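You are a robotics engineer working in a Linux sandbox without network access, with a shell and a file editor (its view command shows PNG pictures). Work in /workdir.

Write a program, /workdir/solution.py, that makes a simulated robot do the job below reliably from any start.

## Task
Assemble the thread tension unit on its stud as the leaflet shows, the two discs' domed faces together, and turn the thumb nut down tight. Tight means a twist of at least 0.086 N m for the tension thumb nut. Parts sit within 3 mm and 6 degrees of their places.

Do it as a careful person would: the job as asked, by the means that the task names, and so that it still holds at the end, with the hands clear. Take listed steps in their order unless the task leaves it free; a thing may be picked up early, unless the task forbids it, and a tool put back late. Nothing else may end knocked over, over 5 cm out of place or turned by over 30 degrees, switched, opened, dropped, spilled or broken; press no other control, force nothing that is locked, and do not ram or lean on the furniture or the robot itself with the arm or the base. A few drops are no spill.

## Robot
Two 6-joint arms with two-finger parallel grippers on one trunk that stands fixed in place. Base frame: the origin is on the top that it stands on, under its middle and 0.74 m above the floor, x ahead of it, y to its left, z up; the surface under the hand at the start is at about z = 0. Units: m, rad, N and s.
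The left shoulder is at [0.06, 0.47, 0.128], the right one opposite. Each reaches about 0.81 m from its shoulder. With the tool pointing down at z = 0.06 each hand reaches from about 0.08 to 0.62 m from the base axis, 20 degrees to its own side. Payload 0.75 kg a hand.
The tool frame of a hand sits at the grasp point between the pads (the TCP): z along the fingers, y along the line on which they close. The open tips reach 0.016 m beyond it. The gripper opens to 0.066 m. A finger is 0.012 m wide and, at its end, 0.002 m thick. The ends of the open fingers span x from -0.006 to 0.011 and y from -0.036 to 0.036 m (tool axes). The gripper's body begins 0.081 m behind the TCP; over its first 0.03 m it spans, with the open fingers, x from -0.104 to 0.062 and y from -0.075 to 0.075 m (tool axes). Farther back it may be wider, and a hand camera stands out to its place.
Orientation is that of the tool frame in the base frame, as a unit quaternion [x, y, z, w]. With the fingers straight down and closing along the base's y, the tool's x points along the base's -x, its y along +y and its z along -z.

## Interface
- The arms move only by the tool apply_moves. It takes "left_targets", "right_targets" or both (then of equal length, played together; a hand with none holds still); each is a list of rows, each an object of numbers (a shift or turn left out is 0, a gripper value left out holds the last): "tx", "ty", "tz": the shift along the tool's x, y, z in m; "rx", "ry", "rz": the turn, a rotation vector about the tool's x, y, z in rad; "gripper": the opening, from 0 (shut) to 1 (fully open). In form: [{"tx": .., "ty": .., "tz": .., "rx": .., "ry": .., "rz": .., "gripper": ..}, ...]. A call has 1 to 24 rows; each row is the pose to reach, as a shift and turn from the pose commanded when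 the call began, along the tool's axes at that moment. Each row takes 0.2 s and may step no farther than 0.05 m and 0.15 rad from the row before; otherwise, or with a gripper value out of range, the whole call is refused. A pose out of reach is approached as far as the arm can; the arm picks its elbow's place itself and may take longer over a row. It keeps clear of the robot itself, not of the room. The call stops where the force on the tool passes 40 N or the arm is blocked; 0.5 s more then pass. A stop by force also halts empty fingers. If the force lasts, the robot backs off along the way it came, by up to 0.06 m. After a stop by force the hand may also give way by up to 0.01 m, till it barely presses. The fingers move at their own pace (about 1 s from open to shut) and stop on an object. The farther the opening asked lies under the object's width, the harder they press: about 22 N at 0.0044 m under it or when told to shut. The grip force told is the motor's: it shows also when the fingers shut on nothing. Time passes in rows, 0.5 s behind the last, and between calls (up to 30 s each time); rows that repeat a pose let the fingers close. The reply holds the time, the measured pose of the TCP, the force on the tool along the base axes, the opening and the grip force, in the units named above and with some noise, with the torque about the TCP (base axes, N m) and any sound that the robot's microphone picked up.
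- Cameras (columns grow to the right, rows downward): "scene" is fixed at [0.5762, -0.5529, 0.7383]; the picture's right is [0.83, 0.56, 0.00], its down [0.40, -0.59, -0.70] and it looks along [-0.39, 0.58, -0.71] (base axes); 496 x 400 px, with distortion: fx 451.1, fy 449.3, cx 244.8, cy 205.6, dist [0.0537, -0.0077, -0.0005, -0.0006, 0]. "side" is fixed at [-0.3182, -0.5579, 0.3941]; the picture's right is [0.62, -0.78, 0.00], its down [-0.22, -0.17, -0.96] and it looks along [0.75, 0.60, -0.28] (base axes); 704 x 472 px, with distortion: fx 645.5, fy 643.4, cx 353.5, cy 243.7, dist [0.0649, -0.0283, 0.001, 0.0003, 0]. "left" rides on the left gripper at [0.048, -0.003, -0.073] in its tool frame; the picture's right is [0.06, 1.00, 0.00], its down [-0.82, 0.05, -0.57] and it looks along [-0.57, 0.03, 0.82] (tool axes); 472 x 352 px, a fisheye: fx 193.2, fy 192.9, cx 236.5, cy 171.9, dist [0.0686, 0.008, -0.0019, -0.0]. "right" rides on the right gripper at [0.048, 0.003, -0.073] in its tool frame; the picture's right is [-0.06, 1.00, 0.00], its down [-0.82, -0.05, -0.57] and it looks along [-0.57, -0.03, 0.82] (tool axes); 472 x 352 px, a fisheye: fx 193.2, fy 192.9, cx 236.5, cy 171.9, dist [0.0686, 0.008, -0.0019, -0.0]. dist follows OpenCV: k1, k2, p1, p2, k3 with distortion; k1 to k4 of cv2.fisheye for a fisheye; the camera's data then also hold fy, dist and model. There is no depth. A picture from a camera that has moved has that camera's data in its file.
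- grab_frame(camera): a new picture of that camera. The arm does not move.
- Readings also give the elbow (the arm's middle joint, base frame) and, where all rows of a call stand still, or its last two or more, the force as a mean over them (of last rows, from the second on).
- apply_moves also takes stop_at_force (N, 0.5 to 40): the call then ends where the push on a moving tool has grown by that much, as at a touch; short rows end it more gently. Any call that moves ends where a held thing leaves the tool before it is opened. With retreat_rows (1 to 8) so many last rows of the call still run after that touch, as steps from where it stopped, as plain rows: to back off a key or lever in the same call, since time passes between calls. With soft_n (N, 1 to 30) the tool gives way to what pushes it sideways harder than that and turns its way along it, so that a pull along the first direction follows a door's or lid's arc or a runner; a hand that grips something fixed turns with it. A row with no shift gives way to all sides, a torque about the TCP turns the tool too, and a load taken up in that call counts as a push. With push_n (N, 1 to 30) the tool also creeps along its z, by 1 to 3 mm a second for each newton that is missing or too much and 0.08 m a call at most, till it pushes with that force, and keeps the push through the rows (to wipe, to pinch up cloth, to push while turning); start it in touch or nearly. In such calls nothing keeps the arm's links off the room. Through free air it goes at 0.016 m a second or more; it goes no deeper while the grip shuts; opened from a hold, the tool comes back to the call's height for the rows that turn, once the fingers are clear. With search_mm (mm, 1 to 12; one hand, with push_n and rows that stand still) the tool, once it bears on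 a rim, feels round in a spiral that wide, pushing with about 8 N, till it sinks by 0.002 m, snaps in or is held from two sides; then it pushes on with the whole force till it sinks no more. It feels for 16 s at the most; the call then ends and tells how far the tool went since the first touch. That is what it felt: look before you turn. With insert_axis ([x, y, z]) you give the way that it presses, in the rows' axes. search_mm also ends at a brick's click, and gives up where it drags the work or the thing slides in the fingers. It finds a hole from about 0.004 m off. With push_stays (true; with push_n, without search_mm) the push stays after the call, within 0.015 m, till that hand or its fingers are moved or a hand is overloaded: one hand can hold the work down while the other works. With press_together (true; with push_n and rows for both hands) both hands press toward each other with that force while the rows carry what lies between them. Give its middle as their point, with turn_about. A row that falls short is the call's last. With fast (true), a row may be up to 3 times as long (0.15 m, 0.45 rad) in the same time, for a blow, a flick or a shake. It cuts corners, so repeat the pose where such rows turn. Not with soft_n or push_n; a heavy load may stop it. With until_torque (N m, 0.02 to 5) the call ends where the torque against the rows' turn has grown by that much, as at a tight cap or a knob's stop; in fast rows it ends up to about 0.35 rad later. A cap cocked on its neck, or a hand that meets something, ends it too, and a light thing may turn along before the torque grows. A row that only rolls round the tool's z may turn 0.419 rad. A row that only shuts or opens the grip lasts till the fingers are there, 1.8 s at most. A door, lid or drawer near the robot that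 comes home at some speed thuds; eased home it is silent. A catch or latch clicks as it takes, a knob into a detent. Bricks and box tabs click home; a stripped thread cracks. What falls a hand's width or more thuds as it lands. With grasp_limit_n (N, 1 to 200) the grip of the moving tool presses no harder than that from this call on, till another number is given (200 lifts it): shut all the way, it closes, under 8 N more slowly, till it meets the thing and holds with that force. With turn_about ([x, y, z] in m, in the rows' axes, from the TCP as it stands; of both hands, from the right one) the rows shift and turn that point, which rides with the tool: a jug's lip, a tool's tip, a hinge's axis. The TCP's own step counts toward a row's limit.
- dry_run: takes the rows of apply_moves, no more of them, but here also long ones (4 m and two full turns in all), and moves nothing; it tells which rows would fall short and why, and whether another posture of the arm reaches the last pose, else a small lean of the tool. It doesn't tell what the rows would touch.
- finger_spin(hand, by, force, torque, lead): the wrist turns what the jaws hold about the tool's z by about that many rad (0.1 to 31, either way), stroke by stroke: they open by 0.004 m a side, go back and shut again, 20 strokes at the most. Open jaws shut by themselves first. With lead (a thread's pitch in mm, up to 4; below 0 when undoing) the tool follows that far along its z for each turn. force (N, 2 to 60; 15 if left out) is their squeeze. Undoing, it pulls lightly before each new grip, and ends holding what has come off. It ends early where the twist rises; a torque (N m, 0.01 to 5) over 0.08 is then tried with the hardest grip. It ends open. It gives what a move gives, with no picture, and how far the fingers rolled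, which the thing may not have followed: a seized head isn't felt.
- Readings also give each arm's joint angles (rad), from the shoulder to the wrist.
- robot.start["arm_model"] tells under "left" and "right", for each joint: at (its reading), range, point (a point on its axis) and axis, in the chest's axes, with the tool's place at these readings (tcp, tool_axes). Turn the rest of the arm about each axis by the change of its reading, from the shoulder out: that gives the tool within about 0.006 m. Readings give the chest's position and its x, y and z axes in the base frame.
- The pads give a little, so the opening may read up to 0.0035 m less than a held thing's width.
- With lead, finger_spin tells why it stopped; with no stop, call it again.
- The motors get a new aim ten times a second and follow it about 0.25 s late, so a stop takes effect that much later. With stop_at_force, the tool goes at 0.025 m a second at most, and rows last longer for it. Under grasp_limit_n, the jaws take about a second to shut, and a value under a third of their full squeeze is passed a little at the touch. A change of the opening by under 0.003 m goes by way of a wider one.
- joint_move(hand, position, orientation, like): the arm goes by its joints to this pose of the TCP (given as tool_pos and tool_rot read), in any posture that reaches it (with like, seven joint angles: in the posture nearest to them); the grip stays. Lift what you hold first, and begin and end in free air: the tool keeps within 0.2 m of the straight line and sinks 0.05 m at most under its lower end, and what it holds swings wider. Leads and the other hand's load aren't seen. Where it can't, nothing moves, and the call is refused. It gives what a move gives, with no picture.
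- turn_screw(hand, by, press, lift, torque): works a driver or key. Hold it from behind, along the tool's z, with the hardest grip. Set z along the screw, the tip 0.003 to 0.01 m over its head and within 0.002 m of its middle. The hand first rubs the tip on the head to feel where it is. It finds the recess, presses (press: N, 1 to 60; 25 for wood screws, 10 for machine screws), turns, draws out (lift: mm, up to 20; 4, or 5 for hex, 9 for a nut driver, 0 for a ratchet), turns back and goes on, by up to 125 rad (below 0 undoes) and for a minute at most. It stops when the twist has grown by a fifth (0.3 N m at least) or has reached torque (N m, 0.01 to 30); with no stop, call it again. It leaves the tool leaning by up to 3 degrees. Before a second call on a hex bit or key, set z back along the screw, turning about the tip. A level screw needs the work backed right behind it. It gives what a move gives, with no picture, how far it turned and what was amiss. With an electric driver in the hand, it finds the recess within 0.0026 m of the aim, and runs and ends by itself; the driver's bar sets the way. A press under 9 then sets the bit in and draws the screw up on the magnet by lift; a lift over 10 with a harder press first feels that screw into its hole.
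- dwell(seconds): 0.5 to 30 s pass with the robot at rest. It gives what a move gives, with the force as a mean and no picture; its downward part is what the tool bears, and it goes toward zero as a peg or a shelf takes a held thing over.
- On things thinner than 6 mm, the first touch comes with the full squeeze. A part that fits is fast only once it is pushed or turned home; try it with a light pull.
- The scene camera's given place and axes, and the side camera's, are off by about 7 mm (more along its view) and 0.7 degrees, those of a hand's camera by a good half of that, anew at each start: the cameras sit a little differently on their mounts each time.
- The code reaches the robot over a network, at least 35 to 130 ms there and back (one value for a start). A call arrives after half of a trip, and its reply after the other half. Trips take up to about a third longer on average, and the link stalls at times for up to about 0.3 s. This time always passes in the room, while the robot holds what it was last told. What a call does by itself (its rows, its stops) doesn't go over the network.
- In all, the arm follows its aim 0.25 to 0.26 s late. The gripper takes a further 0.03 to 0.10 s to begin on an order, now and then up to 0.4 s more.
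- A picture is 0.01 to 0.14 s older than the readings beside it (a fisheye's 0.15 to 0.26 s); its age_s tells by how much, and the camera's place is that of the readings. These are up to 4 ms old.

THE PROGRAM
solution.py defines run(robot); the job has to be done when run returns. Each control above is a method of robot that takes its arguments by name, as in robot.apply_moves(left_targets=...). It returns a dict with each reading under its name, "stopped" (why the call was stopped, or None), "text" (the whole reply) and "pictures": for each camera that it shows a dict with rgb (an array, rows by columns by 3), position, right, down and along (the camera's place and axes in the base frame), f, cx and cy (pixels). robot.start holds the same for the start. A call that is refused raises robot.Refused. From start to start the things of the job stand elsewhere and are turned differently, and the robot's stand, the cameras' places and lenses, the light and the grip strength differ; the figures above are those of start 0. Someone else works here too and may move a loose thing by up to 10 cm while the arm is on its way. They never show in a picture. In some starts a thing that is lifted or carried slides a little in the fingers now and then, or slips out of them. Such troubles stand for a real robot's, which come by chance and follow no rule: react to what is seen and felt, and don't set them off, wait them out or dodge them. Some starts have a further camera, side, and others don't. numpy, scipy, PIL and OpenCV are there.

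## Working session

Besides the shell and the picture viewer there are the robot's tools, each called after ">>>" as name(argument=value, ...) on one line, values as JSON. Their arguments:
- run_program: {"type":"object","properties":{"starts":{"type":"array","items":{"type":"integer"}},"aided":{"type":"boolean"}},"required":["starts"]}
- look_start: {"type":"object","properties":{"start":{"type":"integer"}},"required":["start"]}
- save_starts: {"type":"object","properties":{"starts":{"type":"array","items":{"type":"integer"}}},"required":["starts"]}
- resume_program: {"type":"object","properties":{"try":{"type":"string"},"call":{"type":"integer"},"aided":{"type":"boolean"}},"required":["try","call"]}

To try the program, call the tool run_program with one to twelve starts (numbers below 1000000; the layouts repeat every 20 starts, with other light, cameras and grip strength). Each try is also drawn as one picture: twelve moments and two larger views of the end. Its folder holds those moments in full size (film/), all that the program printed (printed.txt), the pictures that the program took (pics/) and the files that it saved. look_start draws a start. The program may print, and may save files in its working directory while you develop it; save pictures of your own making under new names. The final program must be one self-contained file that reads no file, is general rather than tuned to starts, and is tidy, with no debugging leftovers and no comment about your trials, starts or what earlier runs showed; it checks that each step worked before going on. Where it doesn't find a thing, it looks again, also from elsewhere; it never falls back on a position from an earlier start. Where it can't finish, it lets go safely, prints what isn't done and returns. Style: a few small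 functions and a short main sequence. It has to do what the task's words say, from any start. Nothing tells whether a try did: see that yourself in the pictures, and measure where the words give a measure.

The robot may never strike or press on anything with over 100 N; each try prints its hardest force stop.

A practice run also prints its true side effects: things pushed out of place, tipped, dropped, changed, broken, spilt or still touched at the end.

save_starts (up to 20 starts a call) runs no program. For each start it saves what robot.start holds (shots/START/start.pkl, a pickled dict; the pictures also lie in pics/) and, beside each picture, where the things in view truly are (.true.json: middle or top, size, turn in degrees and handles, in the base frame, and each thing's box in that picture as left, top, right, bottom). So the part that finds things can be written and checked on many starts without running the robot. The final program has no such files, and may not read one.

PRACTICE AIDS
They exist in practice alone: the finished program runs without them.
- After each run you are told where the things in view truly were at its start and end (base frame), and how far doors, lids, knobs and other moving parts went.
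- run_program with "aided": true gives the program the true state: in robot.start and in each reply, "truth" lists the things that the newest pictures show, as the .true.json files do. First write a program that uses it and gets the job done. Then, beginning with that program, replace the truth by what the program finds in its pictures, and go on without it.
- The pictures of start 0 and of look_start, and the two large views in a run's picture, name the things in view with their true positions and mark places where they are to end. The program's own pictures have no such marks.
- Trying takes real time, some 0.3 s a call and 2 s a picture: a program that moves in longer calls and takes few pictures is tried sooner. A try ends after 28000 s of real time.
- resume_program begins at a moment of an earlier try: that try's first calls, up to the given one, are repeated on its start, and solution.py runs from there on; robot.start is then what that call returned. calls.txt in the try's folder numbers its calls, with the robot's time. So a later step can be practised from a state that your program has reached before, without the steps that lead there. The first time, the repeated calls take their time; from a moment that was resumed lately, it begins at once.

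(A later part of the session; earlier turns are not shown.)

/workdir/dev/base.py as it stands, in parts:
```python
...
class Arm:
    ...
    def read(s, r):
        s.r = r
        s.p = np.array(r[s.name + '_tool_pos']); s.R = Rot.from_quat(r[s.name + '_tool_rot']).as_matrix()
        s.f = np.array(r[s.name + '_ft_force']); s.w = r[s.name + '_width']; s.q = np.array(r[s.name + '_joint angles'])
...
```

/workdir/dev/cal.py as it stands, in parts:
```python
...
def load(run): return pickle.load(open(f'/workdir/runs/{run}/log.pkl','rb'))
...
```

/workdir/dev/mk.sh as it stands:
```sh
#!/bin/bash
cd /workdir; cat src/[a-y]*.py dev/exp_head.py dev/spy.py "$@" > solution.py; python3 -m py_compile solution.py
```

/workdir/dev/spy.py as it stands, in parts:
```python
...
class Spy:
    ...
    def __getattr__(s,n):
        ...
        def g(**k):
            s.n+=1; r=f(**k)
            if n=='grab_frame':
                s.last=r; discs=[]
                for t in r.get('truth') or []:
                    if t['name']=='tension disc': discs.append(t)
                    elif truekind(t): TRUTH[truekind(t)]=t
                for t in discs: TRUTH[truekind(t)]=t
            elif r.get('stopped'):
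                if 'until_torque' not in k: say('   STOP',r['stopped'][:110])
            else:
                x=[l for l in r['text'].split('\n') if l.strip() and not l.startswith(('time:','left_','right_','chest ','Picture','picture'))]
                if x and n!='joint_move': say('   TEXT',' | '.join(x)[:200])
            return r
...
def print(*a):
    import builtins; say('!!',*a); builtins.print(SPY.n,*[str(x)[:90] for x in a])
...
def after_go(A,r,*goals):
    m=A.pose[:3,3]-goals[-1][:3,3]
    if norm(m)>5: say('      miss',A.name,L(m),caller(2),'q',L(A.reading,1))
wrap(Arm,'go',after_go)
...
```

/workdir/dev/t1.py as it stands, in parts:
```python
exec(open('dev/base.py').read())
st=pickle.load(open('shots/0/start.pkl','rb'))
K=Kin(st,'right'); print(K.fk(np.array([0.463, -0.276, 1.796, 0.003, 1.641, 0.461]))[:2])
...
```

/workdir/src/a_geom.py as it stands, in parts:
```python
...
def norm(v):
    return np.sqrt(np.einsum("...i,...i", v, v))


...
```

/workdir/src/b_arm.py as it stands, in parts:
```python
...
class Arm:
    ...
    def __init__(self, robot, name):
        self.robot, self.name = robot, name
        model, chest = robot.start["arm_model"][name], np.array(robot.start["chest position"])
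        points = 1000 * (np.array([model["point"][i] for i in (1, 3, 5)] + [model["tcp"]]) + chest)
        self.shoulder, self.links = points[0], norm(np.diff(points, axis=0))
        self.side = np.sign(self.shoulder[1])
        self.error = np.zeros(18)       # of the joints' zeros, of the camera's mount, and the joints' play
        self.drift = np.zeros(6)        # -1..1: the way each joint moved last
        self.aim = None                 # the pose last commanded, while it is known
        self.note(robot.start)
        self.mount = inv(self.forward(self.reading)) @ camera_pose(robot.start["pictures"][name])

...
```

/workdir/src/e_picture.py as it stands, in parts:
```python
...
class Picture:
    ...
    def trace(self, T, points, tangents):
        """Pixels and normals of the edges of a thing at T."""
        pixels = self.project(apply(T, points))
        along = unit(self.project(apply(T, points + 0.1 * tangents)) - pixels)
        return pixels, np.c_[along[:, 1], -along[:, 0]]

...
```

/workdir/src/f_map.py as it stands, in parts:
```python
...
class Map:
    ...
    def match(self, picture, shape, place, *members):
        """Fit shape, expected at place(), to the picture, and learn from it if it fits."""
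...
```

```bash
cd /workdir; python3 - <<'E'
import re,glob
s=open('dev/spy.py').read()
s=s.replace("""if l.strip() and not l.startswith(""","""if l.strip() and 'joints allow' not in l and not l.startswith(""").replace("if norm(m)>5: say","if norm(m)>7.5: say")
open('dev/spy.py','w').write(s)
for f in glob.glob('runs/022_*/trace.txt'):
    o=[]
    for l in open(f).read().split('\n'):
        m=re.match(r"\s*\d+\s+TEXT \w+ joints allow a turn about the tool's z of: \[[^\]]*\](.*)",l)
        if m and '|' not in l: o[-1]+=m.group(1)
        elif not re.search(r'miss \w+ \[-?\d,-?\d,-?[0-7]\]',l): o.append(re.sub(r"\w+ joints allow a turn about the tool's z of: \[[^\]]*\]",'',l))
    open(f,'w').write('\n'.join(o))
import pickle; print(pickle.load(open('shots/0/start.pkl','rb'))['arm_model']['left']['range'])
E
grep -v "sink   \[.*s[6-9]. \| fit    \|advance \[" runs/022_start11/trace.txt | cut -c1-150
```

```text
[[-3.05433, 3.05433], [-1.81514, 1.22173], [0.0, 0.0], [0.03491, 3.10669], [-3.05433, 3.05433], [-1.8326, 2.19911], [-3.05433, 3.05433]]
   0 ==  cpu 2 real 2
  59 survey: 20 spots; block [208,-221,12] y7 t0 T[208,-216,64] y8 t0 cpu 19
  59 == spring barrel cpu 19 real 97
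  68   #27 exam [392,298] spring barrel [394,297,22] t0 T[381,307,21] y-112 t0 | sprin 62 0.78; beehi 4 0.44;
  70   pick left x0 lean 40 turn -90 tool t40 > #30 w24.4
  88    STOP stopped in row 7 (left hand): the held thing left the tool; the commanded pose is now the measured one
  88 !! Trying again: the left arm was stopped: stopped in row 7 (left hand): the held thing left the tool; the commanded pose is now the measured one
  89 !! Trying again: the spring barrel has slipped out of the fingers.
 120 survey: 19 spots; block [208,-221,12] y8 t0 T[208,-216,64] y8 t0 cpu 29
 130   #49 exam [412,296] spring barrel [411,294,22] t0 T[399,305,21] y-114 t0 | sprin 60 0.76; beehi 6 0.48;
 132   pick left x0 lean 40 turn -90 tool t40 > #52 w24.3
 150    #55 thread [0.1,0.1,21.6] sw37 s80 rel[-0.3,0.8,110.3] t2 Trel[-1,3,113] t1 ~2
 162       miss left [-1,0,-9] rise<fit q [-1.4,1.1,0.4,0.3,1.0,2.8]
 168       miss left [0,0,-8] rise<travel q [-1.4,1.1,0.4,0.1,1.0,-0.1]
 171   #58 SEAT 31 0.75 best 39 0.74 [0,0,31] y0 t4 Trel[0,0,31] t0 want 31 T[208,-216,64] y8 t0
 171 == check spring cpu 39 real 267
 172       miss left [-1,0,-9] rise<travel q [-1.5,0.9,0.8,0.6,0.7,-1.2]
 183   #61 exam [276,198] check spring [284,196,27] t0 T[274,205,25] y0 t0 | check 34 0.67; upper -11 0.31;
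 186   pick left x0 lean 0 turn 180 tool t0 > #64 w14.8
 200   put down [280,-2,12] y-0 t0
 204   pick right x0 lean 0 turn 180 tool t0 > #68 w14.5
 216    #71 thread [4.2,-0.0,16.9] sw-0 s76 rel[-0.3,-0.5,109.7] t0 y0 Trel[0,0,109] t1 y1
 233    #77 thread [4.3,0.0,16.7] sw-2 s67 rel[-0.1,-0.6,58.6] t1 y-0 Trel[-1,0,57] t2 y1
 248   #80 SEAT 27 0.74 best 28 0.76 [-1,-1,42] y1 t3 Trel[-1,0,41] t0 y1 want 41 T[208,-216,64] y8 t0
 248 == thread guard cpu 79 real 412
 267   #83 exam [116,54] thread guard [118,47,7] t0 T[112,52,7] y-34 t0 | threa 83 0.86; upper 14 0.54;
 272   pick right x28.7 lean 10 turn 0 tool t10 > #86 w11.3
 288    #89 thread [30.4,0.3,23.8] sw11 s83 rel[0.2,-0.8,109.6] t1 y-0 Trel[0,0,110] t1 y1
 307    #95 thread [31.3,0.3,20.0] sw6 s80 rel[0.3,-0.0,64.4] t0 y0 Trel[0,0,62] t2 y0
 324   #98 SEAT 56 0.84 best 56 0.83 [0,0,49] y-1 t1 Trel[0,0,50] t0 y0 want 49.5 T[208,-216,64] y8 t0
 324 == lower disc cpu 100 real 540
 336   #101 exam [364,130] lower disc [363,131,23] t0 T[355,140,23] y-90 t0 | lower 45 0.77; upper 40 0.77;
 338   pick left x0 lean 40 turn -90 tool t39 > #104 w28.9
 361    #107 thread [3.4,0.1,12.9] sw41 s78 rel[0.6,0.8,110.5] t0 Trel[0,1,110] t2 ~-2
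 369       miss left [-1,0,-11] rise<fit q [-1.4,1.1,0.4,0.3,1.1,2.7]
 371       miss left [0,0,-9] rise<travel q [-1.4,1.1,0.4,0.3,1.0,2.7]
 378   #110 SEAT 0 0.00 best 29 0.74 [0,2,52] y0 t5 Trel[0,0,51] t0 want 51 T[208,-216,64] y8 t0
 378 == upper disc cpu 111 real 616
 388   #113 exam [368,210] upper disc [365,211,24] t0 T[355,220,23] y-90 t180 | upper 96 0.94; numbe 21 0.52;
 390   pick left x0 lean 40 turn -75 tool t40 > #116 w28.2
 411    #119 thread [2.7,0.0,15.4] sw41 s89 rel[-0.4,0.5,111.1] t0 Trel[-1,0,110] t180
 426       miss left [0,0,-9] rise<travel q [-1.5,1.0,0.7,0.6,0.9,-1.4]
 430   #122 SEAT 27 0.66 best 28 0.67 [0,0,55] y-0 t0 Trel[0,0,55] t180 want 55 T[208,-216,64] y8 t0
 430 == release washer cpu 124 real 701
 431       miss left [0,0,-8] rise<park q [-1.2,1.0,0.7,-0.5,0.9,1.4]
 444   #125 exam [268,-150] release washer [267,-151,23] t0 T[265,-145,23] y-90 t0 | relea 40 0.77; thumb 30 0.61;
 446   pick right x0 lean 0 turn 60 tool t0 > #128 w20.5
 460    #131 thread [3.9,-0.0,13.5] sw-1 s73 rel[-0.0,-0.6,109.1] t1 Trel[0,0,107] t2
 473   #134 SEAT 29 0.80 best 30 0.80 [0,0,60] y0 t0 Trel[0,0,59] t0 want 59 T[208,-216,64] y8 t0
 473 == beehive spring cpu 138 real 776
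 484   #137 exam [414,-244] | beehi/ -10 0.26; beehi -12 0.26;
 497   #140 exam [346,390] | stop / -4 0.35; numbe/ -7 0.39;
 506   #143 exam [266,-306] stop washer [265,-306,23] t0 T[265,-300,23] y-90 t0 | stop  31 0.74; beehi 22 0.69;
 516   #146 exam [356,-166] numbered dial [357,-166,18] t0 T[355,-160,18] y-90 t0 | numbe 71 0.80; thumb -5 0.36;
 527   #149 exam [294,274] | stop / -7 0.32; stop  -8 0.30;
 537   #152 exam [276,274] | stop  -4 0.36; stop / -5 0.37;
 549   #155 exam [56,18] | stop / 0 0.46; stop  -7 0.29;
 563   #158 exam [192,-170] stop washer [199,-168,13] t95 T[265,-300,23] y-90 t0 | stop / 6 0.64; beehi 0 0.14;
 575   #161 exam [58,-12] | stop / -3 0.39; stop  -5 0.33;
 589   #164 exam [292,386] | stop / -4 0.36; beehi -11 0.26;
 598   #167 exam [190,-282] | stop / 3 0.53; stop  1 0.42;
 611   #170 exam [434,388] | stop / -0 0.40; thumb/ -7 0.33;
 621   #173 exam [334,62] thumb nut [333,64,20] t0 T[327,72,19] y163 t0 | thumb 46 0.72; beehi -5 0.34;
 621 !! Trying again: the beehive spring is not in sight.
 651 survey: 16 spots; block [208,-221,12] y7 t0 T[208,-216,64] y8 t0 cpu 267
 658   #190 exam [266,-306] stop washer [265,-306,23] t0 T[265,-300,23] y-90 t0 | stop  29 0.71; beehi 23 0.71;
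 671   #193 exam [346,390] | numbe/ -2 0.44; stop / -8 0.30;
 681   #196 exam [294,274] | stop / -4 0.37; stop  -6 0.33;
 691   #199 exam [364,212] | stop / -5 0.34; beehi -8 0.29;
 701   #202 exam [276,274] | stop / -2 0.37; stop  -5 0.34;
 711   #205 exam [364,132] | stop / -5 0.33; stop  -6 0.33;
 721   #208 exam [254,390] | stop / -8 0.41; stop  -10 0.28;
 731   #211 exam [282,390] | stop / -6 0.38; beehi -13 0.22;
 743   #214 exam [268,-150] | stop / -0 0.40; stop  -5 0.35;
 755   #217 exam [58,-6] | stop  -3 0.36; stop / -3 0.42;
 767   #220 exam [276,198] beehive spring [275,197,21] t0 T[414,-170,19] y-65 t0 | beehi 10 0.51; stop  -3 0.38;
 769   pick left x0 lean 0 turn -45 tool t0 > #223 w15.8
 776    STOP stopped in row 6 (left hand): the held thing left the tool; the commanded pose is now the measured one
 776 !! Trying again: the left arm was stopped: stopped in row 6 (left hand): the held thing left the tool; the commanded pose is now the measured one
 777 !! Trying again: the beehive spring has slipped out of the fingers.
 807 survey: 17 spots; block [208,-221,12] y7 t0 T[207,-216,64] y8 t0 cpu 358
 816   #241 exam [412,-176] beehive spring [415,-176,19] t0 T[413,-169,19] y-65 t0 | beehi 25 0.68; stop  19 0.61;
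 818   pick right x0 lean 0 turn 45 tool t0 > #244 w19.5
 834    #247 thread [3.6,-0.0,16.9] sw0 s79 rel[0.8,0.7,109.6] t0 Trel[0,1,109] t2
 850   #250 SEAT 19 0.68 best 20 0.70 [0,0,64] y-0 t2 Trel[0,1,63] t0 want 63 T[207,-216,64] y8 t0
 850 == stop washer cpu 365 real 1656
 853   pick right x0 lean 0 turn 45 tool t0 > #253 w17.1
 869    #256 thread [3.2,-0.2,13.4] sw-0 s80 rel[-0.3,0.0,109.2] t0 Trel[-1,0,109] t0
 882   #259 SEAT 20 0.76 best 22 0.79 [0,0,77] y-0 t2 Trel[0,0,77] t0 want 77 T[207,-216,64] y8 t0
 882 == numbered dial cpu 368 real 1701
 885   pick right x0 lean 0 turn 45 tool t0 > #262 w33.5
 901    #265 thread [3.3,-0.1,17.0] sw-1 s84 rel[-0.3,0.3,109.1] t0 Trel[-1,1,109] t1
 919   #268 SEAT 62 0.89 best 66 0.92 [0,0,81] y-0 t1 Trel[0,0,81] t0 want 81 T[207,-216,64] y8 t0
 919 == thumb nut cpu 371 real 1748
 922   pick right x0 lean 10 turn 60 tool t10 > #271 w23.5
 939       miss right [0,-1,-9] pick<advance q [1.1,1.1,0.6,0.0,1.3,0.1]
 945    #274 thread [5.8,0.0,20.1] sw-9 s68 rel[-0.0,0.2,109.7] t0 Trel[-1,1,110] t1
 952   #276 nut z 99.4 s88 Trel[0,0,100] t0 T[207,-216,64] y8 t0
 958   #277 nut z 99.1 s66 Trel[0,0,98] t0 T[207,-216,64] y8 t0
 965   #278 nut z 98.5 s72 Trel[0,0,98] t0 T[207,-216,64] y8 t0
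 972   #279 nut z 97.5 s70 Trel[0,0,96] t0 T[206,-216,64] y8 t0
 979   #280 nut z 96.8 s71 Trel[0,0,96] t0 T[206,-216,64] y8 t0
 985   #281 nut z 96.2 s68 Trel[0,0,94] t0 T[206,-216,64] y8 t0
 991   #282 nut z 94.8 s72 Trel[0,0,94] t0 T[206,-216,64] y8 t0
 997   stop
 998   #283 nut z 94.2 s76 Trel[0,0,94] t0 T[207,-217,64] y6 t0
1008   twist 0.143
1015   twist 0.164
1015 !! The tension unit is assembled and the thumb nut is tight.
1018 end cpu 375 real 2057
```

```bash
cd /workdir; ls; wc -l src/*.py; cat dev/mk.sh; cat src/a_*.py src/b_*.py
```

```text
__pycache__
dev
pics
runs
shots
solution.py
src
src_old1
src_old2
start0
tab.py
v
   80 src/a_geom.py
  197 src/b_arm.py
   83 src/c_shape.py
   77 src/d_kinds.py
  149 src/e_picture.py
  123 src/f_map.py
  115 src/g_search.py
  184 src/h_job.py
  211 src/i_hands.py
  251 src/j_job.py
 1470 total
#!/bin/bash
cd /workdir; cat src/[a-y]*.py dev/exp_head.py dev/spy.py "$@" > solution.py; python3 -m py_compile solution.py
import collections
import functools
import itertools

import cv2
import numpy as np
from scipy.spatial import ConvexHull
from scipy.spatial.distance import cdist
from scipy.spatial.transform import Rotation

X, Y, Z = np.eye(3)


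# ---------------------------------------------------------------- poses (4 x 4, in mm)

def pose(place=(0, 0, 0), turn=None):
    T = np.eye(4)
    T[:3, 3] = place
    if turn is not None:
        T[:3, :3] = turn
    return T


def rot(vector):
    return cv2.Rodrigues(np.array(vector, float))[0]


def rotvec(R):
    sine = np.array([R[2, 1] - R[1, 2], R[0, 2] - R[2, 0], R[1, 0] - R[0, 1]])
    return unit(sine) * np.arctan2(norm(sine), np.trace(R[:3, :3]) - 1)


def spin(axis, degrees):
    return pose(turn=rot(axis * np.radians(degrees)))


def inv(T):
    return pose(-T[:3, :3].T @ T[:3, 3], T[:3, :3].T)


def apply(T, points):
    return np.asarray(points, float) @ T[:3, :3].T + T[:3, 3]


def unit(v):
    return v / (norm(v)[..., None] + 1e-30)


def norm(v):
    return np.sqrt(np.einsum("...i,...i", v, v))


def angle(a, b):
    return np.degrees(np.arccos(np.clip(unit(a) @ unit(b), -1, 1)))


def nudged(T, d):
    """T shifted by d[:3] and turned by d[3:], both in its own axes."""
    return T @ pose(d[:3], rot(d[3:]))


def offset(A, B):
    """The d for which nudged(A, d) is B."""
    D = inv(A) @ B
    return np.r_[D[:3, 3], rotvec(D)]


def aimed(T, axis):
    """T turned the shortest way so that its z lies along axis."""
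    cross = np.cross(T[:3, 2], axis)
    way = unit(cross) if norm(cross) > 1e-6 else T[:3, 0]
    return pose(T[:3, 3], rot(way * np.radians(angle(T[:3, 2], axis))) @ T[:3, :3])


def raised(T, by):
    return pose(Z * by) @ T


def tilt(T):
    return angle(T[:3, 2], Z)


# ---------------------------------------------------------------- the arms

OPEN = 66.0                                                     # mm between the open pads
FRICTION = np.array([2.5, 16.0, 6.5, 2.6, 3.0, 3.0]) * 1e-3    # rad by which each joint trails
LOWEST = np.array([-2.9, -1.5, 0.3, -2.9, 0.3, -2.9])           # the joints' ranges, with a margin
HIGHEST = np.array([2.9, 1.35, 2.8, 2.9, 2.12, 2.9])


class Trouble(Exception):
    """A step did not work out."""


class Arm:
    """Kinematics of one arm, and moves that make up for the sag and friction of its joints."""

    def __init__(self, robot, name):
        self.robot, self.name = robot, name
        model, chest = robot.start["arm_model"][name], np.array(robot.start["chest position"])
        points = 1000 * (np.array([model["point"][i] for i in (1, 3, 5)] + [model["tcp"]]) + chest)
        self.shoulder, self.links = points[0], norm(np.diff(points, axis=0))
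        self.side = np.sign(self.shoulder[1])
        self.error = np.zeros(18)       # of the joints' zeros, of the camera's mount, and the joints' play
        self.drift = np.zeros(6)        # -1..1: the way each joint moved last
        self.aim = None                 # the pose last commanded, while it is known
        self.note(robot.start)
        self.mount = inv(self.forward(self.reading)) @ camera_pose(robot.start["pictures"][name])

    def note(self, reply):
        turn = Rotation.from_quat(reply[self.name + "_tool_rot"]).as_matrix()
        self.reading = self.inverse(pose(1000 * np.array(reply[self.name + "_tool_pos"]), turn))
        self.width = 1000 * reply[self.name + "_width"]
        self.force = np.array(reply[self.name + "_ft_force"])
        self.twist = turn[:, 2] @ reply[self.name + "_wrist_torque"]
        return reply

    @property
    def joints(self):
        return self.reading + self.error[:6] + self.error[12:]

    @property
    def pose(self):
        return self.forward(self.joints)

    @property
    def camera(self):
        return self.camera_at(self.reading)

    def camera_at(self, reading):
        return self.forward(reading + self.error[:6] + self.error[12:]) @ nudged(self.mount, self.error[6:12])

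    def frames(self, q):
        T, frames = pose(self.shoulder), []
        for axis, turn, length in zip((Z, Y, Y, Z, Y, Z), q, (0, *self.links[:2], 0, 0, self.links[2])):
            T = T @ pose(turn=rot(axis * turn)) @ pose(Z * length)
            frames.append(T)
        return frames

    def forward(self, q):
        return self.frames(q)[-1]

    def inverse(self, T):
        upper, fore, hand = self.links
        wrist = T[:3, 3] - hand * T[:3, 2] - self.shoulder
        elbow = np.arccos(np.clip((wrist @ wrist - upper ** 2 - fore ** 2) / (2 * upper * fore), -1, 1))
        swing = np.arctan2(wrist[1], wrist[0])
        lift = np.arctan2(norm(wrist[:2]), wrist[2]) - np.arctan2(fore * np.sin(elbow), upper + fore * np.cos(elbow))
        R = (rot(Z * swing) @ rot(Y * (lift + elbow))).T @ T[:3, :3]
        return np.array([swing, lift, elbow, np.arctan2(R[1, 2], R[0, 2]),
                         np.arccos(np.clip(R[2, 2], -1, 1)), np.arctan2(R[2, 1], -R[2, 0])])

    def ease(self, T):
        """How far all joints are from the ends of their ranges at T."""
        q = self.inverse(T)
        return min(np.min(q - LOWEST), np.min(HIGHEST - q))

    def reaches(self, T, margin=0.0):
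        return self.ease(T) > margin

    def facing(self, place, turn=0.0, lean=0.0):
        """The tool at place, fingers down, camera toward the shoulder; turned, and leant (+: camera higher)."""
        heading = np.degrees(np.arctan2(place[1] - self.shoulder[1], place[0] - self.shoulder[0]))
        return pose(place) @ spin(Z, heading + turn) @ spin(Y, 180 + lean)

    def command(self, q):
        """The pose to ask for so that the joints truly come to q."""
        reach = norm((self.frames(q)[2][:3, 3] - self.shoulder)[:2])
        sag = np.array([0, -4.5e-5 * reach, -7.3e-3, 0, 0, 0])
        return self.forward(q - self.joints + self.reading + sag + FRICTION * self.drift)

    def play(self, path, grip=None):
        """Run through the joint angles of path, one row each."""
        if self.aim is None:
            self.take_aim()
        aims, last, self.drift = [self.aim], self.joints, np.zeros(6)
        for q in path:
            self.drift, last = np.clip(self.drift + (q - last) / 0.0007, -1, 1), q
            step = offset(aims[-1], self.command(q))
            count = int(max(norm(step[:3]) / 48, norm(step[3:]) / 0.145)) + 1
            aims += [nudged(aims[-1], step * (i + 1) / count) for i in range(count)]
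        for first in range(1, len(aims), 24):
            self.send([offset(self.aim, T) for T in aims[first:first + 24]], grip)

    def send(self, steps, grip=None, **options):
        """One call of apply_moves, with rows of mm and rad from the present aim."""
        rows = [dict(zip(("tx", "ty", "tz", "rx", "ry", "rz"), map(float, np.r_[d[:3] / 1000, d[3:]]))) for d in steps]
        if grip is not None:
            rows = [dict(row, gripper=float(np.clip(grip / OPEN, 0, 1))) for row in rows]
        reply = self.note(self.robot.apply_moves(**{self.name + "_targets": rows}, **options))
        self.aim = None if self.aim is None or reply["stopped"] else nudged(self.aim, steps[-1])
        if reply["stopped"] and not options:
            raise Trouble(f"the {self.name} arm was stopped: {reply['stopped']}")
        return reply

    def take_aim(self):
        """Rows count from the last command; make that a known pose again."""
        self.drift[:] = 0
        aim = self.command(self.joints)
        self.note(self.robot.joint_move(hand=self.name, position=(aim[:3, 3] / 1000).tolist(),
                                        orientation=Rotation.from_matrix(aim[:3, :3]).as_quat().tolist()))
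        self.aim = aim

    def line(self, goal, step, start=None):
        """Joint angles along the straight way to goal; the wrist rolls the way that its range allows."""
        start = self.pose if start is None else start
        first, last = self.inverse(start), self.inverse(goal)
        turn = np.abs(last - first)
        count = int(max(norm(goal[:3, 3] - start[:3, 3]) / step,
                        (turn[[0, 3, 5]].sum() + np.radians(angle(start[:3, 2], goal[:3, 2]))) / 0.12)) + 1
        path = []
        for share in np.arange(1, count + 1) / count:
            q = first + (last - first) * share
            T = pose(start[:3, 3] + (goal[:3, 3] - start[:3, 3]) * share, self.forward(q)[:3, :3])
            path.append(self.inverse(T))
        return path

    def go(self, *goals, step=35.0, grip=None):
        """Move through the poses on straight lines, step mm a row."""
        path, start = [], self.pose
        for goal in goals:
            if not self.reaches(goal, -0.08):
                raise Trouble(f"the {self.name} arm does not reach there")
            path += self.line(goal, step, start)
            path, start = path + path[-1:], goal
        self.play(path, grip)
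        if norm(self.pose[:3, 3] - goals[-1][:3, 3]) > 8:       # held back on the way
            self.aim = None

    def arrive(self, goal, tolerance=0.8, step=10.0):
        """The joints stick and slip, so a short move may have to be repeated."""
        for _ in range(5):
            self.go(goal, step=step)
            miss = norm(self.pose[:3, 3] - goal[:3, 3])
            if miss < tolerance:
                break
            if miss > 3.5:
                self.aim = None

    def leant(self, T, pivot, most=60):
        """T leant outward about pivot as far as the reach demands, if most degrees will do."""
        axis = -self.facing(pivot)[:3, 1]
        tries = (pose(pivot) @ spin(axis, lean) @ pose(-pivot) @ T for lean in range(0, most + 1, 2))
        return next(filter(self.reaches, tries), T)

    def aloft(self, T, height):
        """T lifted to height at least."""
        lifted = raised(T, max(height - T[2, 3], 0))
        lifted = self.leant(lifted, lifted[:3, 3])
        return lifted if self.reaches(lifted) else T

    def travel(self, goal, height, grip=None):
        """Up, across at height, and down to goal."""
        self.go(self.aloft(self.pose, height), self.aloft(goal, height), goal, grip=grip)

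    def steer(self, held, goal):
        """Joint angles at which held (a pose in the tool's axes) is at goal, by the shoulder's lift and the wrist."""
        def miss(q):
            return offset(goal, self.forward(q) @ held)[[0, 1, 2, 5]]
        q, free = self.joints, np.eye(6)[[1, 3, 4, 5]]
        slopes = np.array([miss(q + 1e-4 * d) - miss(q) for d in free]).T / 1e-4
        return q - np.linalg.solve(slopes, miss(q)) @ free

    def wiggle(self, radius, press):
        """Circle once with the wrist about the present aim, which sinks by press (both in mm)."""
        q = self.inverse(self.aim) + np.eye(6)[1] * press / norm(self.aim[:3, 3] - self.shoulder)
        turns = 2 * radius + np.arange(10) * np.pi / 4
        swings = np.c_[np.zeros((10, 3)), np.cos(turns), np.sin(turns), 3 * np.cos(2 * turns)] * radius / self.links[2]
        self.send([offset(self.aim, self.forward(q + swing)) for swing in (*swings, 0)])

    def grip(self, width, **options):
        self.send([np.zeros(6)] * 2, width, **options)


def camera_pose(data):
    axes = np.array([data["right"], data["down"], data["along"]]).T
    return pose(1000 * np.array(data["position"]), Rotation.from_matrix(axes).as_matrix())
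```

```bash
cd /workdir; cat src/c_*.py src/d_*.py src/e_*.py
```

```text
# ---------------------------------------------------------------- shapes

class Solid:
    """The convex hull of some corners, with points along its edges and its rims (radius, z, x; a bore's comes first)."""

    def __init__(self, corners, spacing=2.0, rims=()):
        self.corners, self.rims = np.array(corners, float), rims
        hull, rows = ConvexHull(self.corners), []
        self.planes = np.unique(hull.equations.round(5), axis=0)
        for face, k in np.ndindex(len(hull.simplices), 3):
            one, two = hull.equations[[face, hull.neighbors[face, k]]]
            if face < hull.neighbors[face, k] and one[:3] @ two[:3] < 0.9999:
                a, b = self.corners[np.delete(hull.simplices[face], k)]
                count = int(norm(b - a) / spacing) + 1
                rows += [np.r_[a + (b - a) * (i + 0.5) / count, unit(b - a), one, two] for i in range(count)]
        for radius, z, x in rims:
            rows += [np.r_[radius * way + [x, 0, z], np.cross(Z, way), 0, 0, 0, 1, 0, 0, 0, -1] for way in unit(ring(1, 0, count=int(14 + 1.5 * radius)))]
        self.points, self.tangents, self.one, self.two = np.split(np.array(rows), [3, 6, 10], axis=1)

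    def outline(self, eye):
        """Which of the points lie on a contour or a sharp edge, seen from eye."""
        one, two = self.one @ np.r_[eye, 1] > 0, self.two @ np.r_[eye, 1] > 0
        return (one != two) | (one & ((self.one[:, :3] * self.two[:, :3]).sum(1) < 0.7))

    def gap(self, points):
        """About how far outside the points lie."""
        return (points @ self.planes[:, :3].T + self.planes[:, 3]).max(-1)

    def hides(self, eye, points, margin):
        """Whether the solid, grown by margin, stands between eye and each point."""
        near, far = (p @ self.planes[:, :3].T + self.planes[:, 3] - margin for p in (points, eye))
        cross = near / (near - far + 1e-12)
        enter = np.where(near > 0, np.where(far < 0, cross, 2), 0).max(1)
        leave = np.where(far > 0, np.where(near < 0, cross, -1), 1).min(1)
        hidden = enter < leave
        for radius, _, x in self.rims[:1]:
            ends = points + np.array([enter, leave])[..., None] * (eye - points)
            hidden &= norm(ends[..., :2] - [x, 0]).max(0) > radius - margin
        return hidden


def ring(radius, z, x=0.0, count=32):
    turns = (np.arange(count) + 0.5) * 2 * np.pi / count
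    return np.c_[np.cos(turns), np.sin(turns), 0 * turns] * radius / np.cos(np.pi / count) + [x, 0, z]


def turned(*profile, x=0.0, rims=()):
    """A round solid through (radius, z) pairs."""
    count = 32 if max(profile)[0] > 8 else 16
    corners = np.vstack([ring(radius, z, x, count) for radius, z in profile])
    return Solid(corners, max(2.0, max(profile)[0] / 4), [(radius, z, x) for radius, z in rims])


def box(xs, ys, zs, spacing=2.0, rims=()):
    return Solid([(x, y, z) for x in xs for y in ys for z in zs], spacing, rims)


class Shape:
    """Solids that form one thing."""

    def __init__(self, *solids):
        self.solids = solids
        self.corners = np.vstack([solid.corners for solid in solids])
        self.points = np.vstack([solid.points for solid in solids])
        self.bare = [sum(other.gap(solid.points) < 0.05 for other in solids) == 1 for solid in solids]

    def hides(self, eye, points, margin=-0.04):
        return np.any([solid.hides(eye, points, margin) for solid in self.solids], axis=0)

    def edges(self, eye):
        """Points and directions of the edges that show from eye."""
        shown = [bare & solid.outline(eye) for solid, bare in zip(self.solids, self.bare)]
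        points = np.vstack([solid.points[keep] for solid, keep in zip(self.solids, shown)])
        tangents = np.vstack([solid.tangents[keep] for solid, keep in zip(self.solids, shown)])
        seen = ~self.hides(eye, points)
        return points[seen], tangents[seen]

    def gap(self, other, T):
        """About how far it is to the other shape at T."""
        theirs, mine = apply(T, other.points), apply(inv(T), self.points)
        return min([solid.gap(theirs).min() for solid in self.solids] + [solid.gap(mine).min() for solid in other.solids])


class Kind:
    """One kind of thing: z is its axis, x points to its eye, tab or pin."""

    def __init__(self, name, *solids, seat=0.0, looks=None, grips=(), eye=None):
        self.name, self.shape = name, Shape(*solids)
        self.seat = seat        # its height in the assembly, over the foot of the block
        self.looks = looks      # its tints as seen from above, and how much it stands out
        self.grips = grips      # x, z and width of the places to hold it by, the best first
        self.eye = eye          # the z of its hole for the pin, if it has one
        self.keyed = eye is not None
        self.radius = self.shape.corners[:, 1].max()
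        self.middle = (self.shape.corners.min(0) + self.shape.corners.max(0)) / 2


def disc(height):
    """A tension disc; height maps a distance from its flat side to z."""
    return turned(*[(radius, height(z)) for radius, z in ((15, 0.1), (15, 0.8), (11, 2.8), (5, 3.8))],
                  rims=[(radius, height(z)) for radius, z in ((3.7, 3.8), (3.4, 0.1), (5.0, 0.1), (13.3, 0.1))])


PIN, PIN_TOP, STUD_TOP = 22.0, 59.0, 104.0
BLOCK = Kind("block", box((-48.7, 48.7), (-38.8, 38.8), (0.8, 27), 5),
             Solid([p for z in (27, 31) for p in (*ring(21, z), *ring(9, z, PIN))], 5),
             turned((3, 31), (3, STUD_TOP - 1), (2.1, STUD_TOP)), turned((1.9, 31), (1.9, PIN_TOP - 0.9), (1.1, PIN_TOP), x=PIN))
BARREL = Kind("spring barrel", turned((12.9, 0.4), (12.9, 9.5), rims=[(3.5, 0.4)]), turned((5, 9.5), (5, 17.6), rims=[(3.5, 17.6)]),
              seat=31, looks=(-1.0, 0.06, -0.18, 0.89), grips=[(0, 5.5, 25)])
CHECK_SPRING = Kind("check spring", turned((7.5, 1.0), (7.5, 6.7), rims=[(6.15, 6.7), (6.15, 1.0)]),
                    turned((4.35, 6.8), (4.35, 7.2), x=PIN, rims=[(3, 7.2)]),
                    seat=41, looks=(0.06, 0.08, -0.24, 0.72), grips=[(0, 5.5, 15)], eye=6.5)
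GUARD = Kind("thread guard", turned((14.9, 0), (14.9, 1.7), rims=[(3.9, 1.7), (3.9, 0)]),
             box((10, 29), (-5.9, 5.9), (0, 1.7), rims=[(2.8, 1.7, PIN), (2.8, 0, PIN)]), box((28.5, 29.9), (-5.9, 5.9), (0, 12.5)),
             seat=49.5, looks=(-0.05, 0.17, -0.58, 0.87), grips=[(28.7, 6, 12), (0, 1, 30)], eye=0.0)
LOWER_DISC = Kind("lower disc", disc(lambda z: z), seat=51, looks=(-0.17, 0.08, -0.17, 0.96), grips=[(0, 0.8, 30)])
UPPER_DISC = Kind("upper disc", disc(lambda z: 4 - z), seat=55, looks=(-0.17, 0.08, -0.17, 0.96), grips=[(0, 3, 30)])
RELEASE_WASHER = Kind("release washer", turned((10.8, 0.6), (10.8, 3.7), rims=[(3.5, 3.7), (3.5, 0.6)]),
                      seat=59, looks=(-0.25, 0.34, -0.48, 0.9), grips=[(0, 2, 21)])
BEEHIVE = Kind("beehive spring", turned((9.1, 0.4), (9.6, 1.1), (5.7, 12.7), (4.8, 13.3), rims=[(4.55, 13.3)]),
               seat=63, looks=(-0.55, -0.11, 0.08, 0.63), grips=[(0, 1.5, 20)])
STOP_WASHER = Kind("stop washer", turned((9, 0.7), (9, 3.3), rims=[(3.45, 3.3), (3.45, 0.7)]),
                   seat=77, looks=(-1.0, 0.05, -0.22, 0.52), grips=[(0, 2, 18)])
DIAL = Kind("numbered dial", turned((17.45, 0.5), (14.7, 11.8), rims=[(3.5, 11.8), (3.5, 0.5)]),
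            seat=81, looks=(0.12, 0.02, -0.12, 0.99), grips=[(0, 2, 34)])
NUT = Kind("thumb nut", turned((11.35, 1.5), (11.35, 12.75), rims=[(3.1, 12.75), (3.1, 1.5)]),
           seat=93, looks=(-0.3, 0.22, -0.78, 0.91), grips=[(0, 7, 24)])
PARTS = [BARREL, CHECK_SPRING, GUARD, LOWER_DISC, UPPER_DISC, RELEASE_WASHER, BEEHIVE, STOP_WASHER, DIAL, NUT]


PAD = np.array([3.4, 0, 16.0])      # the middle of the fingertips, in the tool's axes


def jaws(sections, width, spacing):
    """A solid on either side, through rectangles (x from, x to, y from, y to, z)."""
    return [Solid([(x, side * (width / 2 + y), s[4]) for s in sections for x in s[:2] for y in s[2:4]], spacing)
            for side in (1, -1)]


@functools.lru_cache(None)
def fingers(width):
    """The two wedges of the fingers, in the tool's axes."""
    sections = ((-1.5, 8.3, 0, 1.3, 16), (-17.1, 19.8, 3.9, 13.4, -30))
    return Shape(*jaws(sections, width, 3))


@functools.lru_cache(None)
def palm(width):
    """What lies behind the fingers."""
    sections = ((-17, 20, 3, 14, -28), (-26, 27, 4, 50, -55), (-70, 27, 4, 50, -82))
    return Shape(*jaws(sections, width, 8), box((-104, -15), (-75, 75), (-111, -66), 25))


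@functools.lru_cache(None)
def hand(width):
    """All of a hand that may run into something."""
    return Shape(*fingers(width).solids, *palm(width).solids[:2], box((-104, 62), (-75, 75), (-150, -81), 12),
                 box((32, 72), (-24, 24), (-90, -60), 8))


# ---------------------------------------------------------------- pictures

# The pose found, the information that the edges hold about it, the share of them found, and a score for comparing fits.
Fit = collections.namedtuple("Fit", "pose information share score")
FELT_TINT = np.array([0, -0.28, -0.27])
DRAWS = np.r_[np.zeros((1, 6)), 1.2 * np.random.default_rng(1).standard_normal((120, 6))]


def felt_like(tints):
    return (tints[..., 1] < -0.18) & (tints[..., 2] < -0.12)


class Picture:
    """A picture of a hand's camera. Points and poses are in the camera's axes."""

    def __init__(self, data, arm):
        self.arm, self.reading, self.rgb = arm, arm.reading, data["rgb"].astype(np.float32)
        self.screens = []       # the shapes, with their poses, that may hide something
        self.seen = {}          # the fits of the things that were looked for
        self.focal, self.centre = np.array([data["f"], data["fy"]]), np.array([data["cx"], data["cy"]])
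        self.lens = np.r_[data["dist"][::-1], 1]
        smooth = cv2.GaussianBlur(self.rgb, (0, 0), 0.8)
        level = np.sqrt(cv2.GaussianBlur(self.rgb.mean(2), (0, 0), 2) + 10)[..., None]
        dx, dy = (cv2.Sobel(smooth, -1, *order) / (8 * level) for order in ((1, 0), (0, 1)))
        xx, xy, yy = (dx * dx).sum(2), (dx * dy).sum(2), (dy * dy).sum(2)
        slope, strength = 0.5 * np.arctan2(2 * xy, xx - yy), np.sqrt(xx + yy)
        strength = strength / (strength + 1.0) * np.clip(2 * strength / (cv2.dilate(strength, None) + 1e-6) - 1, 0, 1)
        self.balance = np.zeros(3)
        tints = self.tints(self.rgb)
        felt = felt_like(tints)
        self.balance = np.median(tints[felt], axis=0) - FELT_TINT if felt.sum() > 2000 else np.array([4.8, 0, 0])
        self.contrast = np.array([strength * np.cos(slope - k * np.pi / 8) ** 8 for k in range(8)], np.float32)

    @property
    def camera(self):
        return self.arm.camera_at(self.reading)

    def project(self, points):
        off_axis = norm(points[..., :2]) + 1e-9
        theta = np.arctan2(off_axis, points[..., 2])
        bent = theta * np.polyval(self.lens, np.minimum(theta, 1.5) ** 2)
        return self.centre + self.focal * points[..., :2] * (bent / off_axis)[..., None]

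    def ray(self, pixels):
        flat, angles = (pixels - self.centre) / self.focal, np.linspace(0, 1.5, 300)
        theta = np.interp(norm(flat), angles * np.polyval(self.lens, angles ** 2), angles)[..., None]
        return np.concatenate([unit(flat) * np.sin(theta), np.cos(theta)], -1)

    def shows(self, pixels):
        inside = (pixels > 3).all(-1) & (pixels < np.array(self.rgb.shape[1::-1]) - 4).all(-1)
        return inside & (norm(pixels - self.centre) < 222)

    def colours(self, pixels):
        grid = pixels.astype(np.float32).reshape(len(pixels), -1, 2)
        found = cv2.remap(self.rgb, grid, None, cv2.INTER_CUBIC, borderMode=cv2.BORDER_REPLICATE)
        return found.reshape(pixels.shape[:-1] + (3,))

    def tints(self, colours):
        """Brightness, redness and blueness, on a log scale that is set by the felt."""
        return np.log(np.maximum(colours, 0) + 5) @ np.array([[0, 1, 0], [1, -1, -1], [0, 0, 1]]) - self.balance

    def covered(self):
        """1 where the screens are in the picture."""
        mask = np.zeros(self.rgb.shape[:2], np.uint8)
        for shape, T in self.screens:
            for solid in shape.solids:
                cv2.fillConvexPoly(mask, cv2.convexHull(self.project(apply(T, solid.points)).astype(np.int32)), 1)
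        return cv2.dilate(mask, np.ones((9, 9))).astype(np.float32)

    def trace(self, T, points, tangents):
        """Pixels and normals of the edges of a thing at T."""
        pixels = self.project(apply(T, points))
        along = unit(self.project(apply(T, points + 0.1 * tangents)) - pixels)
        return pixels, np.c_[along[:, 1], -along[:, 0]]

    def edges(self, shape, T):
        """The edges of shape at T that are in the picture and not behind one of the screens."""
        points, tangents = shape.edges(inv(T)[:3, 3])
        seen = self.shows(self.project(apply(T, points)))
        for screen, place in self.screens:
            if screen is not shape:
                seen &= ~screen.hides(inv(place)[:3, 3], apply(inv(place) @ T, points), 0.7)
        return points[seen], tangents[seen]

    def slide(self, pixels, normals, reach):
        """For each shift by up to reach pixels, how well the edges match the picture's."""
        kinds = np.round(np.arctan2(normals[:, 1], normals[:, 0]) * 8 / np.pi).astype(int) % 8
        span, (height, width) = np.arange(-reach, reach + 1), self.rgb.shape[:2]
        columns, rows = np.round(pixels).astype(int).T[:, :, None] + span
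        return self.contrast[kinds[:, None, None], rows.clip(0, height - 1)[:, :, None],
                             columns.clip(0, width - 1)[:, None, :]].mean(0)

    def seek(self, pixels, normals, reach):
        """How far along each normal the picture has an edge, and how clear that is (0..1)."""
        steps = np.arange(-reach - 1, reach + 1.01, 0.5)
        lines = pixels[:, None] + steps[:, None] * normals[:, None]
        values = sum(self.colours(lines + side * normals[:, None, ::-1] * [1, -1]) for side in (-0.7, 0, 0.7)) / 3
        slope = norm(values[:, 2:] - values[:, :-2]) / np.sqrt(values.mean((1, 2)) + 10)[:, None]
        before, at, after, steps = slope[:, :-2], slope[:, 1:-1], slope[:, 2:], steps[2:-2]
        merit = ((at >= before) & (at > after)) * np.minimum(at, 1 + 0.2 * at) * np.exp(-(steps / reach) ** 2)
        best = np.arange(len(merit)), merit.argmax(1)
        fine = 0.25 * np.clip((before - after) / (before - 2 * at + after - 1e-9), -1, 1)
        return (steps + fine)[best], np.clip((merit[best] > 0) * (at[best] - 0.25) / 0.8, 0, 1)

    def hunt(self, T, doubt, points, tangents, moves):
        """Pixels where the edges match best, among the poses that doubt allows around T."""
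        shift = moves.mean(0)
        spread = shift @ doubt @ shift.T + np.eye(2)
        warp = ((moves - shift) @ doubt * (moves - shift)).sum((1, 2)).mean()
        reach, centre = int(min(3 * np.sqrt(spread.diagonal().max()), 45)), self.project(apply(T, points)).mean(0)
        shifts = np.stack(np.meshgrid(*[np.arange(-reach, reach + 1)] * 2), -1)
        likely, found = np.exp(-(shifts @ np.linalg.inv(spread) * shifts).sum(-1) / 40), []
        for draw in DRAWS[:int(min(1 + 12 * warp, len(DRAWS)))]:
            pixels, normals = self.trace(nudged(T, np.linalg.cholesky(doubt) @ draw), points, tangents)
            pixels += centre - pixels.mean(0)
            some = slice(None, None, 1 + len(points) // 90)
            merit = self.slide(pixels[some], normals[some], reach) * likely
            found.append((merit.max(), pixels + shifts.reshape(-1, 2)[merit.argmax()]))
        return max(found, key=lambda pair: pair[0])[1]

    def fit(self, shape, guess, doubt):
        """Lay shape on the picture's edges, from the pose guess with the covariance doubt."""
        T, stiffness, hunted = guess, np.linalg.inv(doubt), None
        for reach in (0, 0, 3, 2, 1.5, 1.5):
            if hunted is None or reach == 2:
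                points, tangents = self.edges(shape, T)
                if len(points) < 12:
                    return Fit(guess, np.zeros((6, 6)), 0.0, 0.0)
            pixels, normals = self.trace(T, points, tangents)
            moves = np.stack([self.project(apply(nudged(T, d), points)) - pixels for d in 1e-4 * np.eye(6)], -1) / 1e-4
            if hunted is None:
                hunted = self.hunt(T, doubt, points, tangents, moves)
            misses, clear = self.seek(pixels, normals, reach) if reach else (((hunted - pixels) * normals).sum(1), 1)
            slopes, step, scale = (moves * normals[..., None]).sum(1), np.zeros(6), 0.25 * reach or 1.0
            for width in scale * np.array([4 if reach else 99, 2, 1.4, 1, 1]):
                weights = clear / (1 + ((misses - slopes @ step) / width) ** 2) ** 2 / (4 * scale ** 2)
                information = slopes.T * weights @ slopes
                pull = slopes.T * weights @ misses - stiffness @ offset(guess, T)
                step = np.linalg.solve(information + stiffness, pull)
            T = nudged(T, step)
        lengths, found = self.lengths(T, pixels), clear * np.exp(-((misses - slopes @ step) / 0.7) ** 4)
        return Fit(T, information, found @ lengths / lengths.sum(), (found - 0.4) @ lengths)

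    def lengths(self, T, pixels):
        """How many mm of edge each of the pixels stands for."""
        crowd = np.exp(-np.minimum(cdist(pixels, pixels, "sqeuclidean") / 6.25, 20)).sum(1)
        return 4.4 / crowd * norm(T[:3, 3]) / self.focal[0]
```

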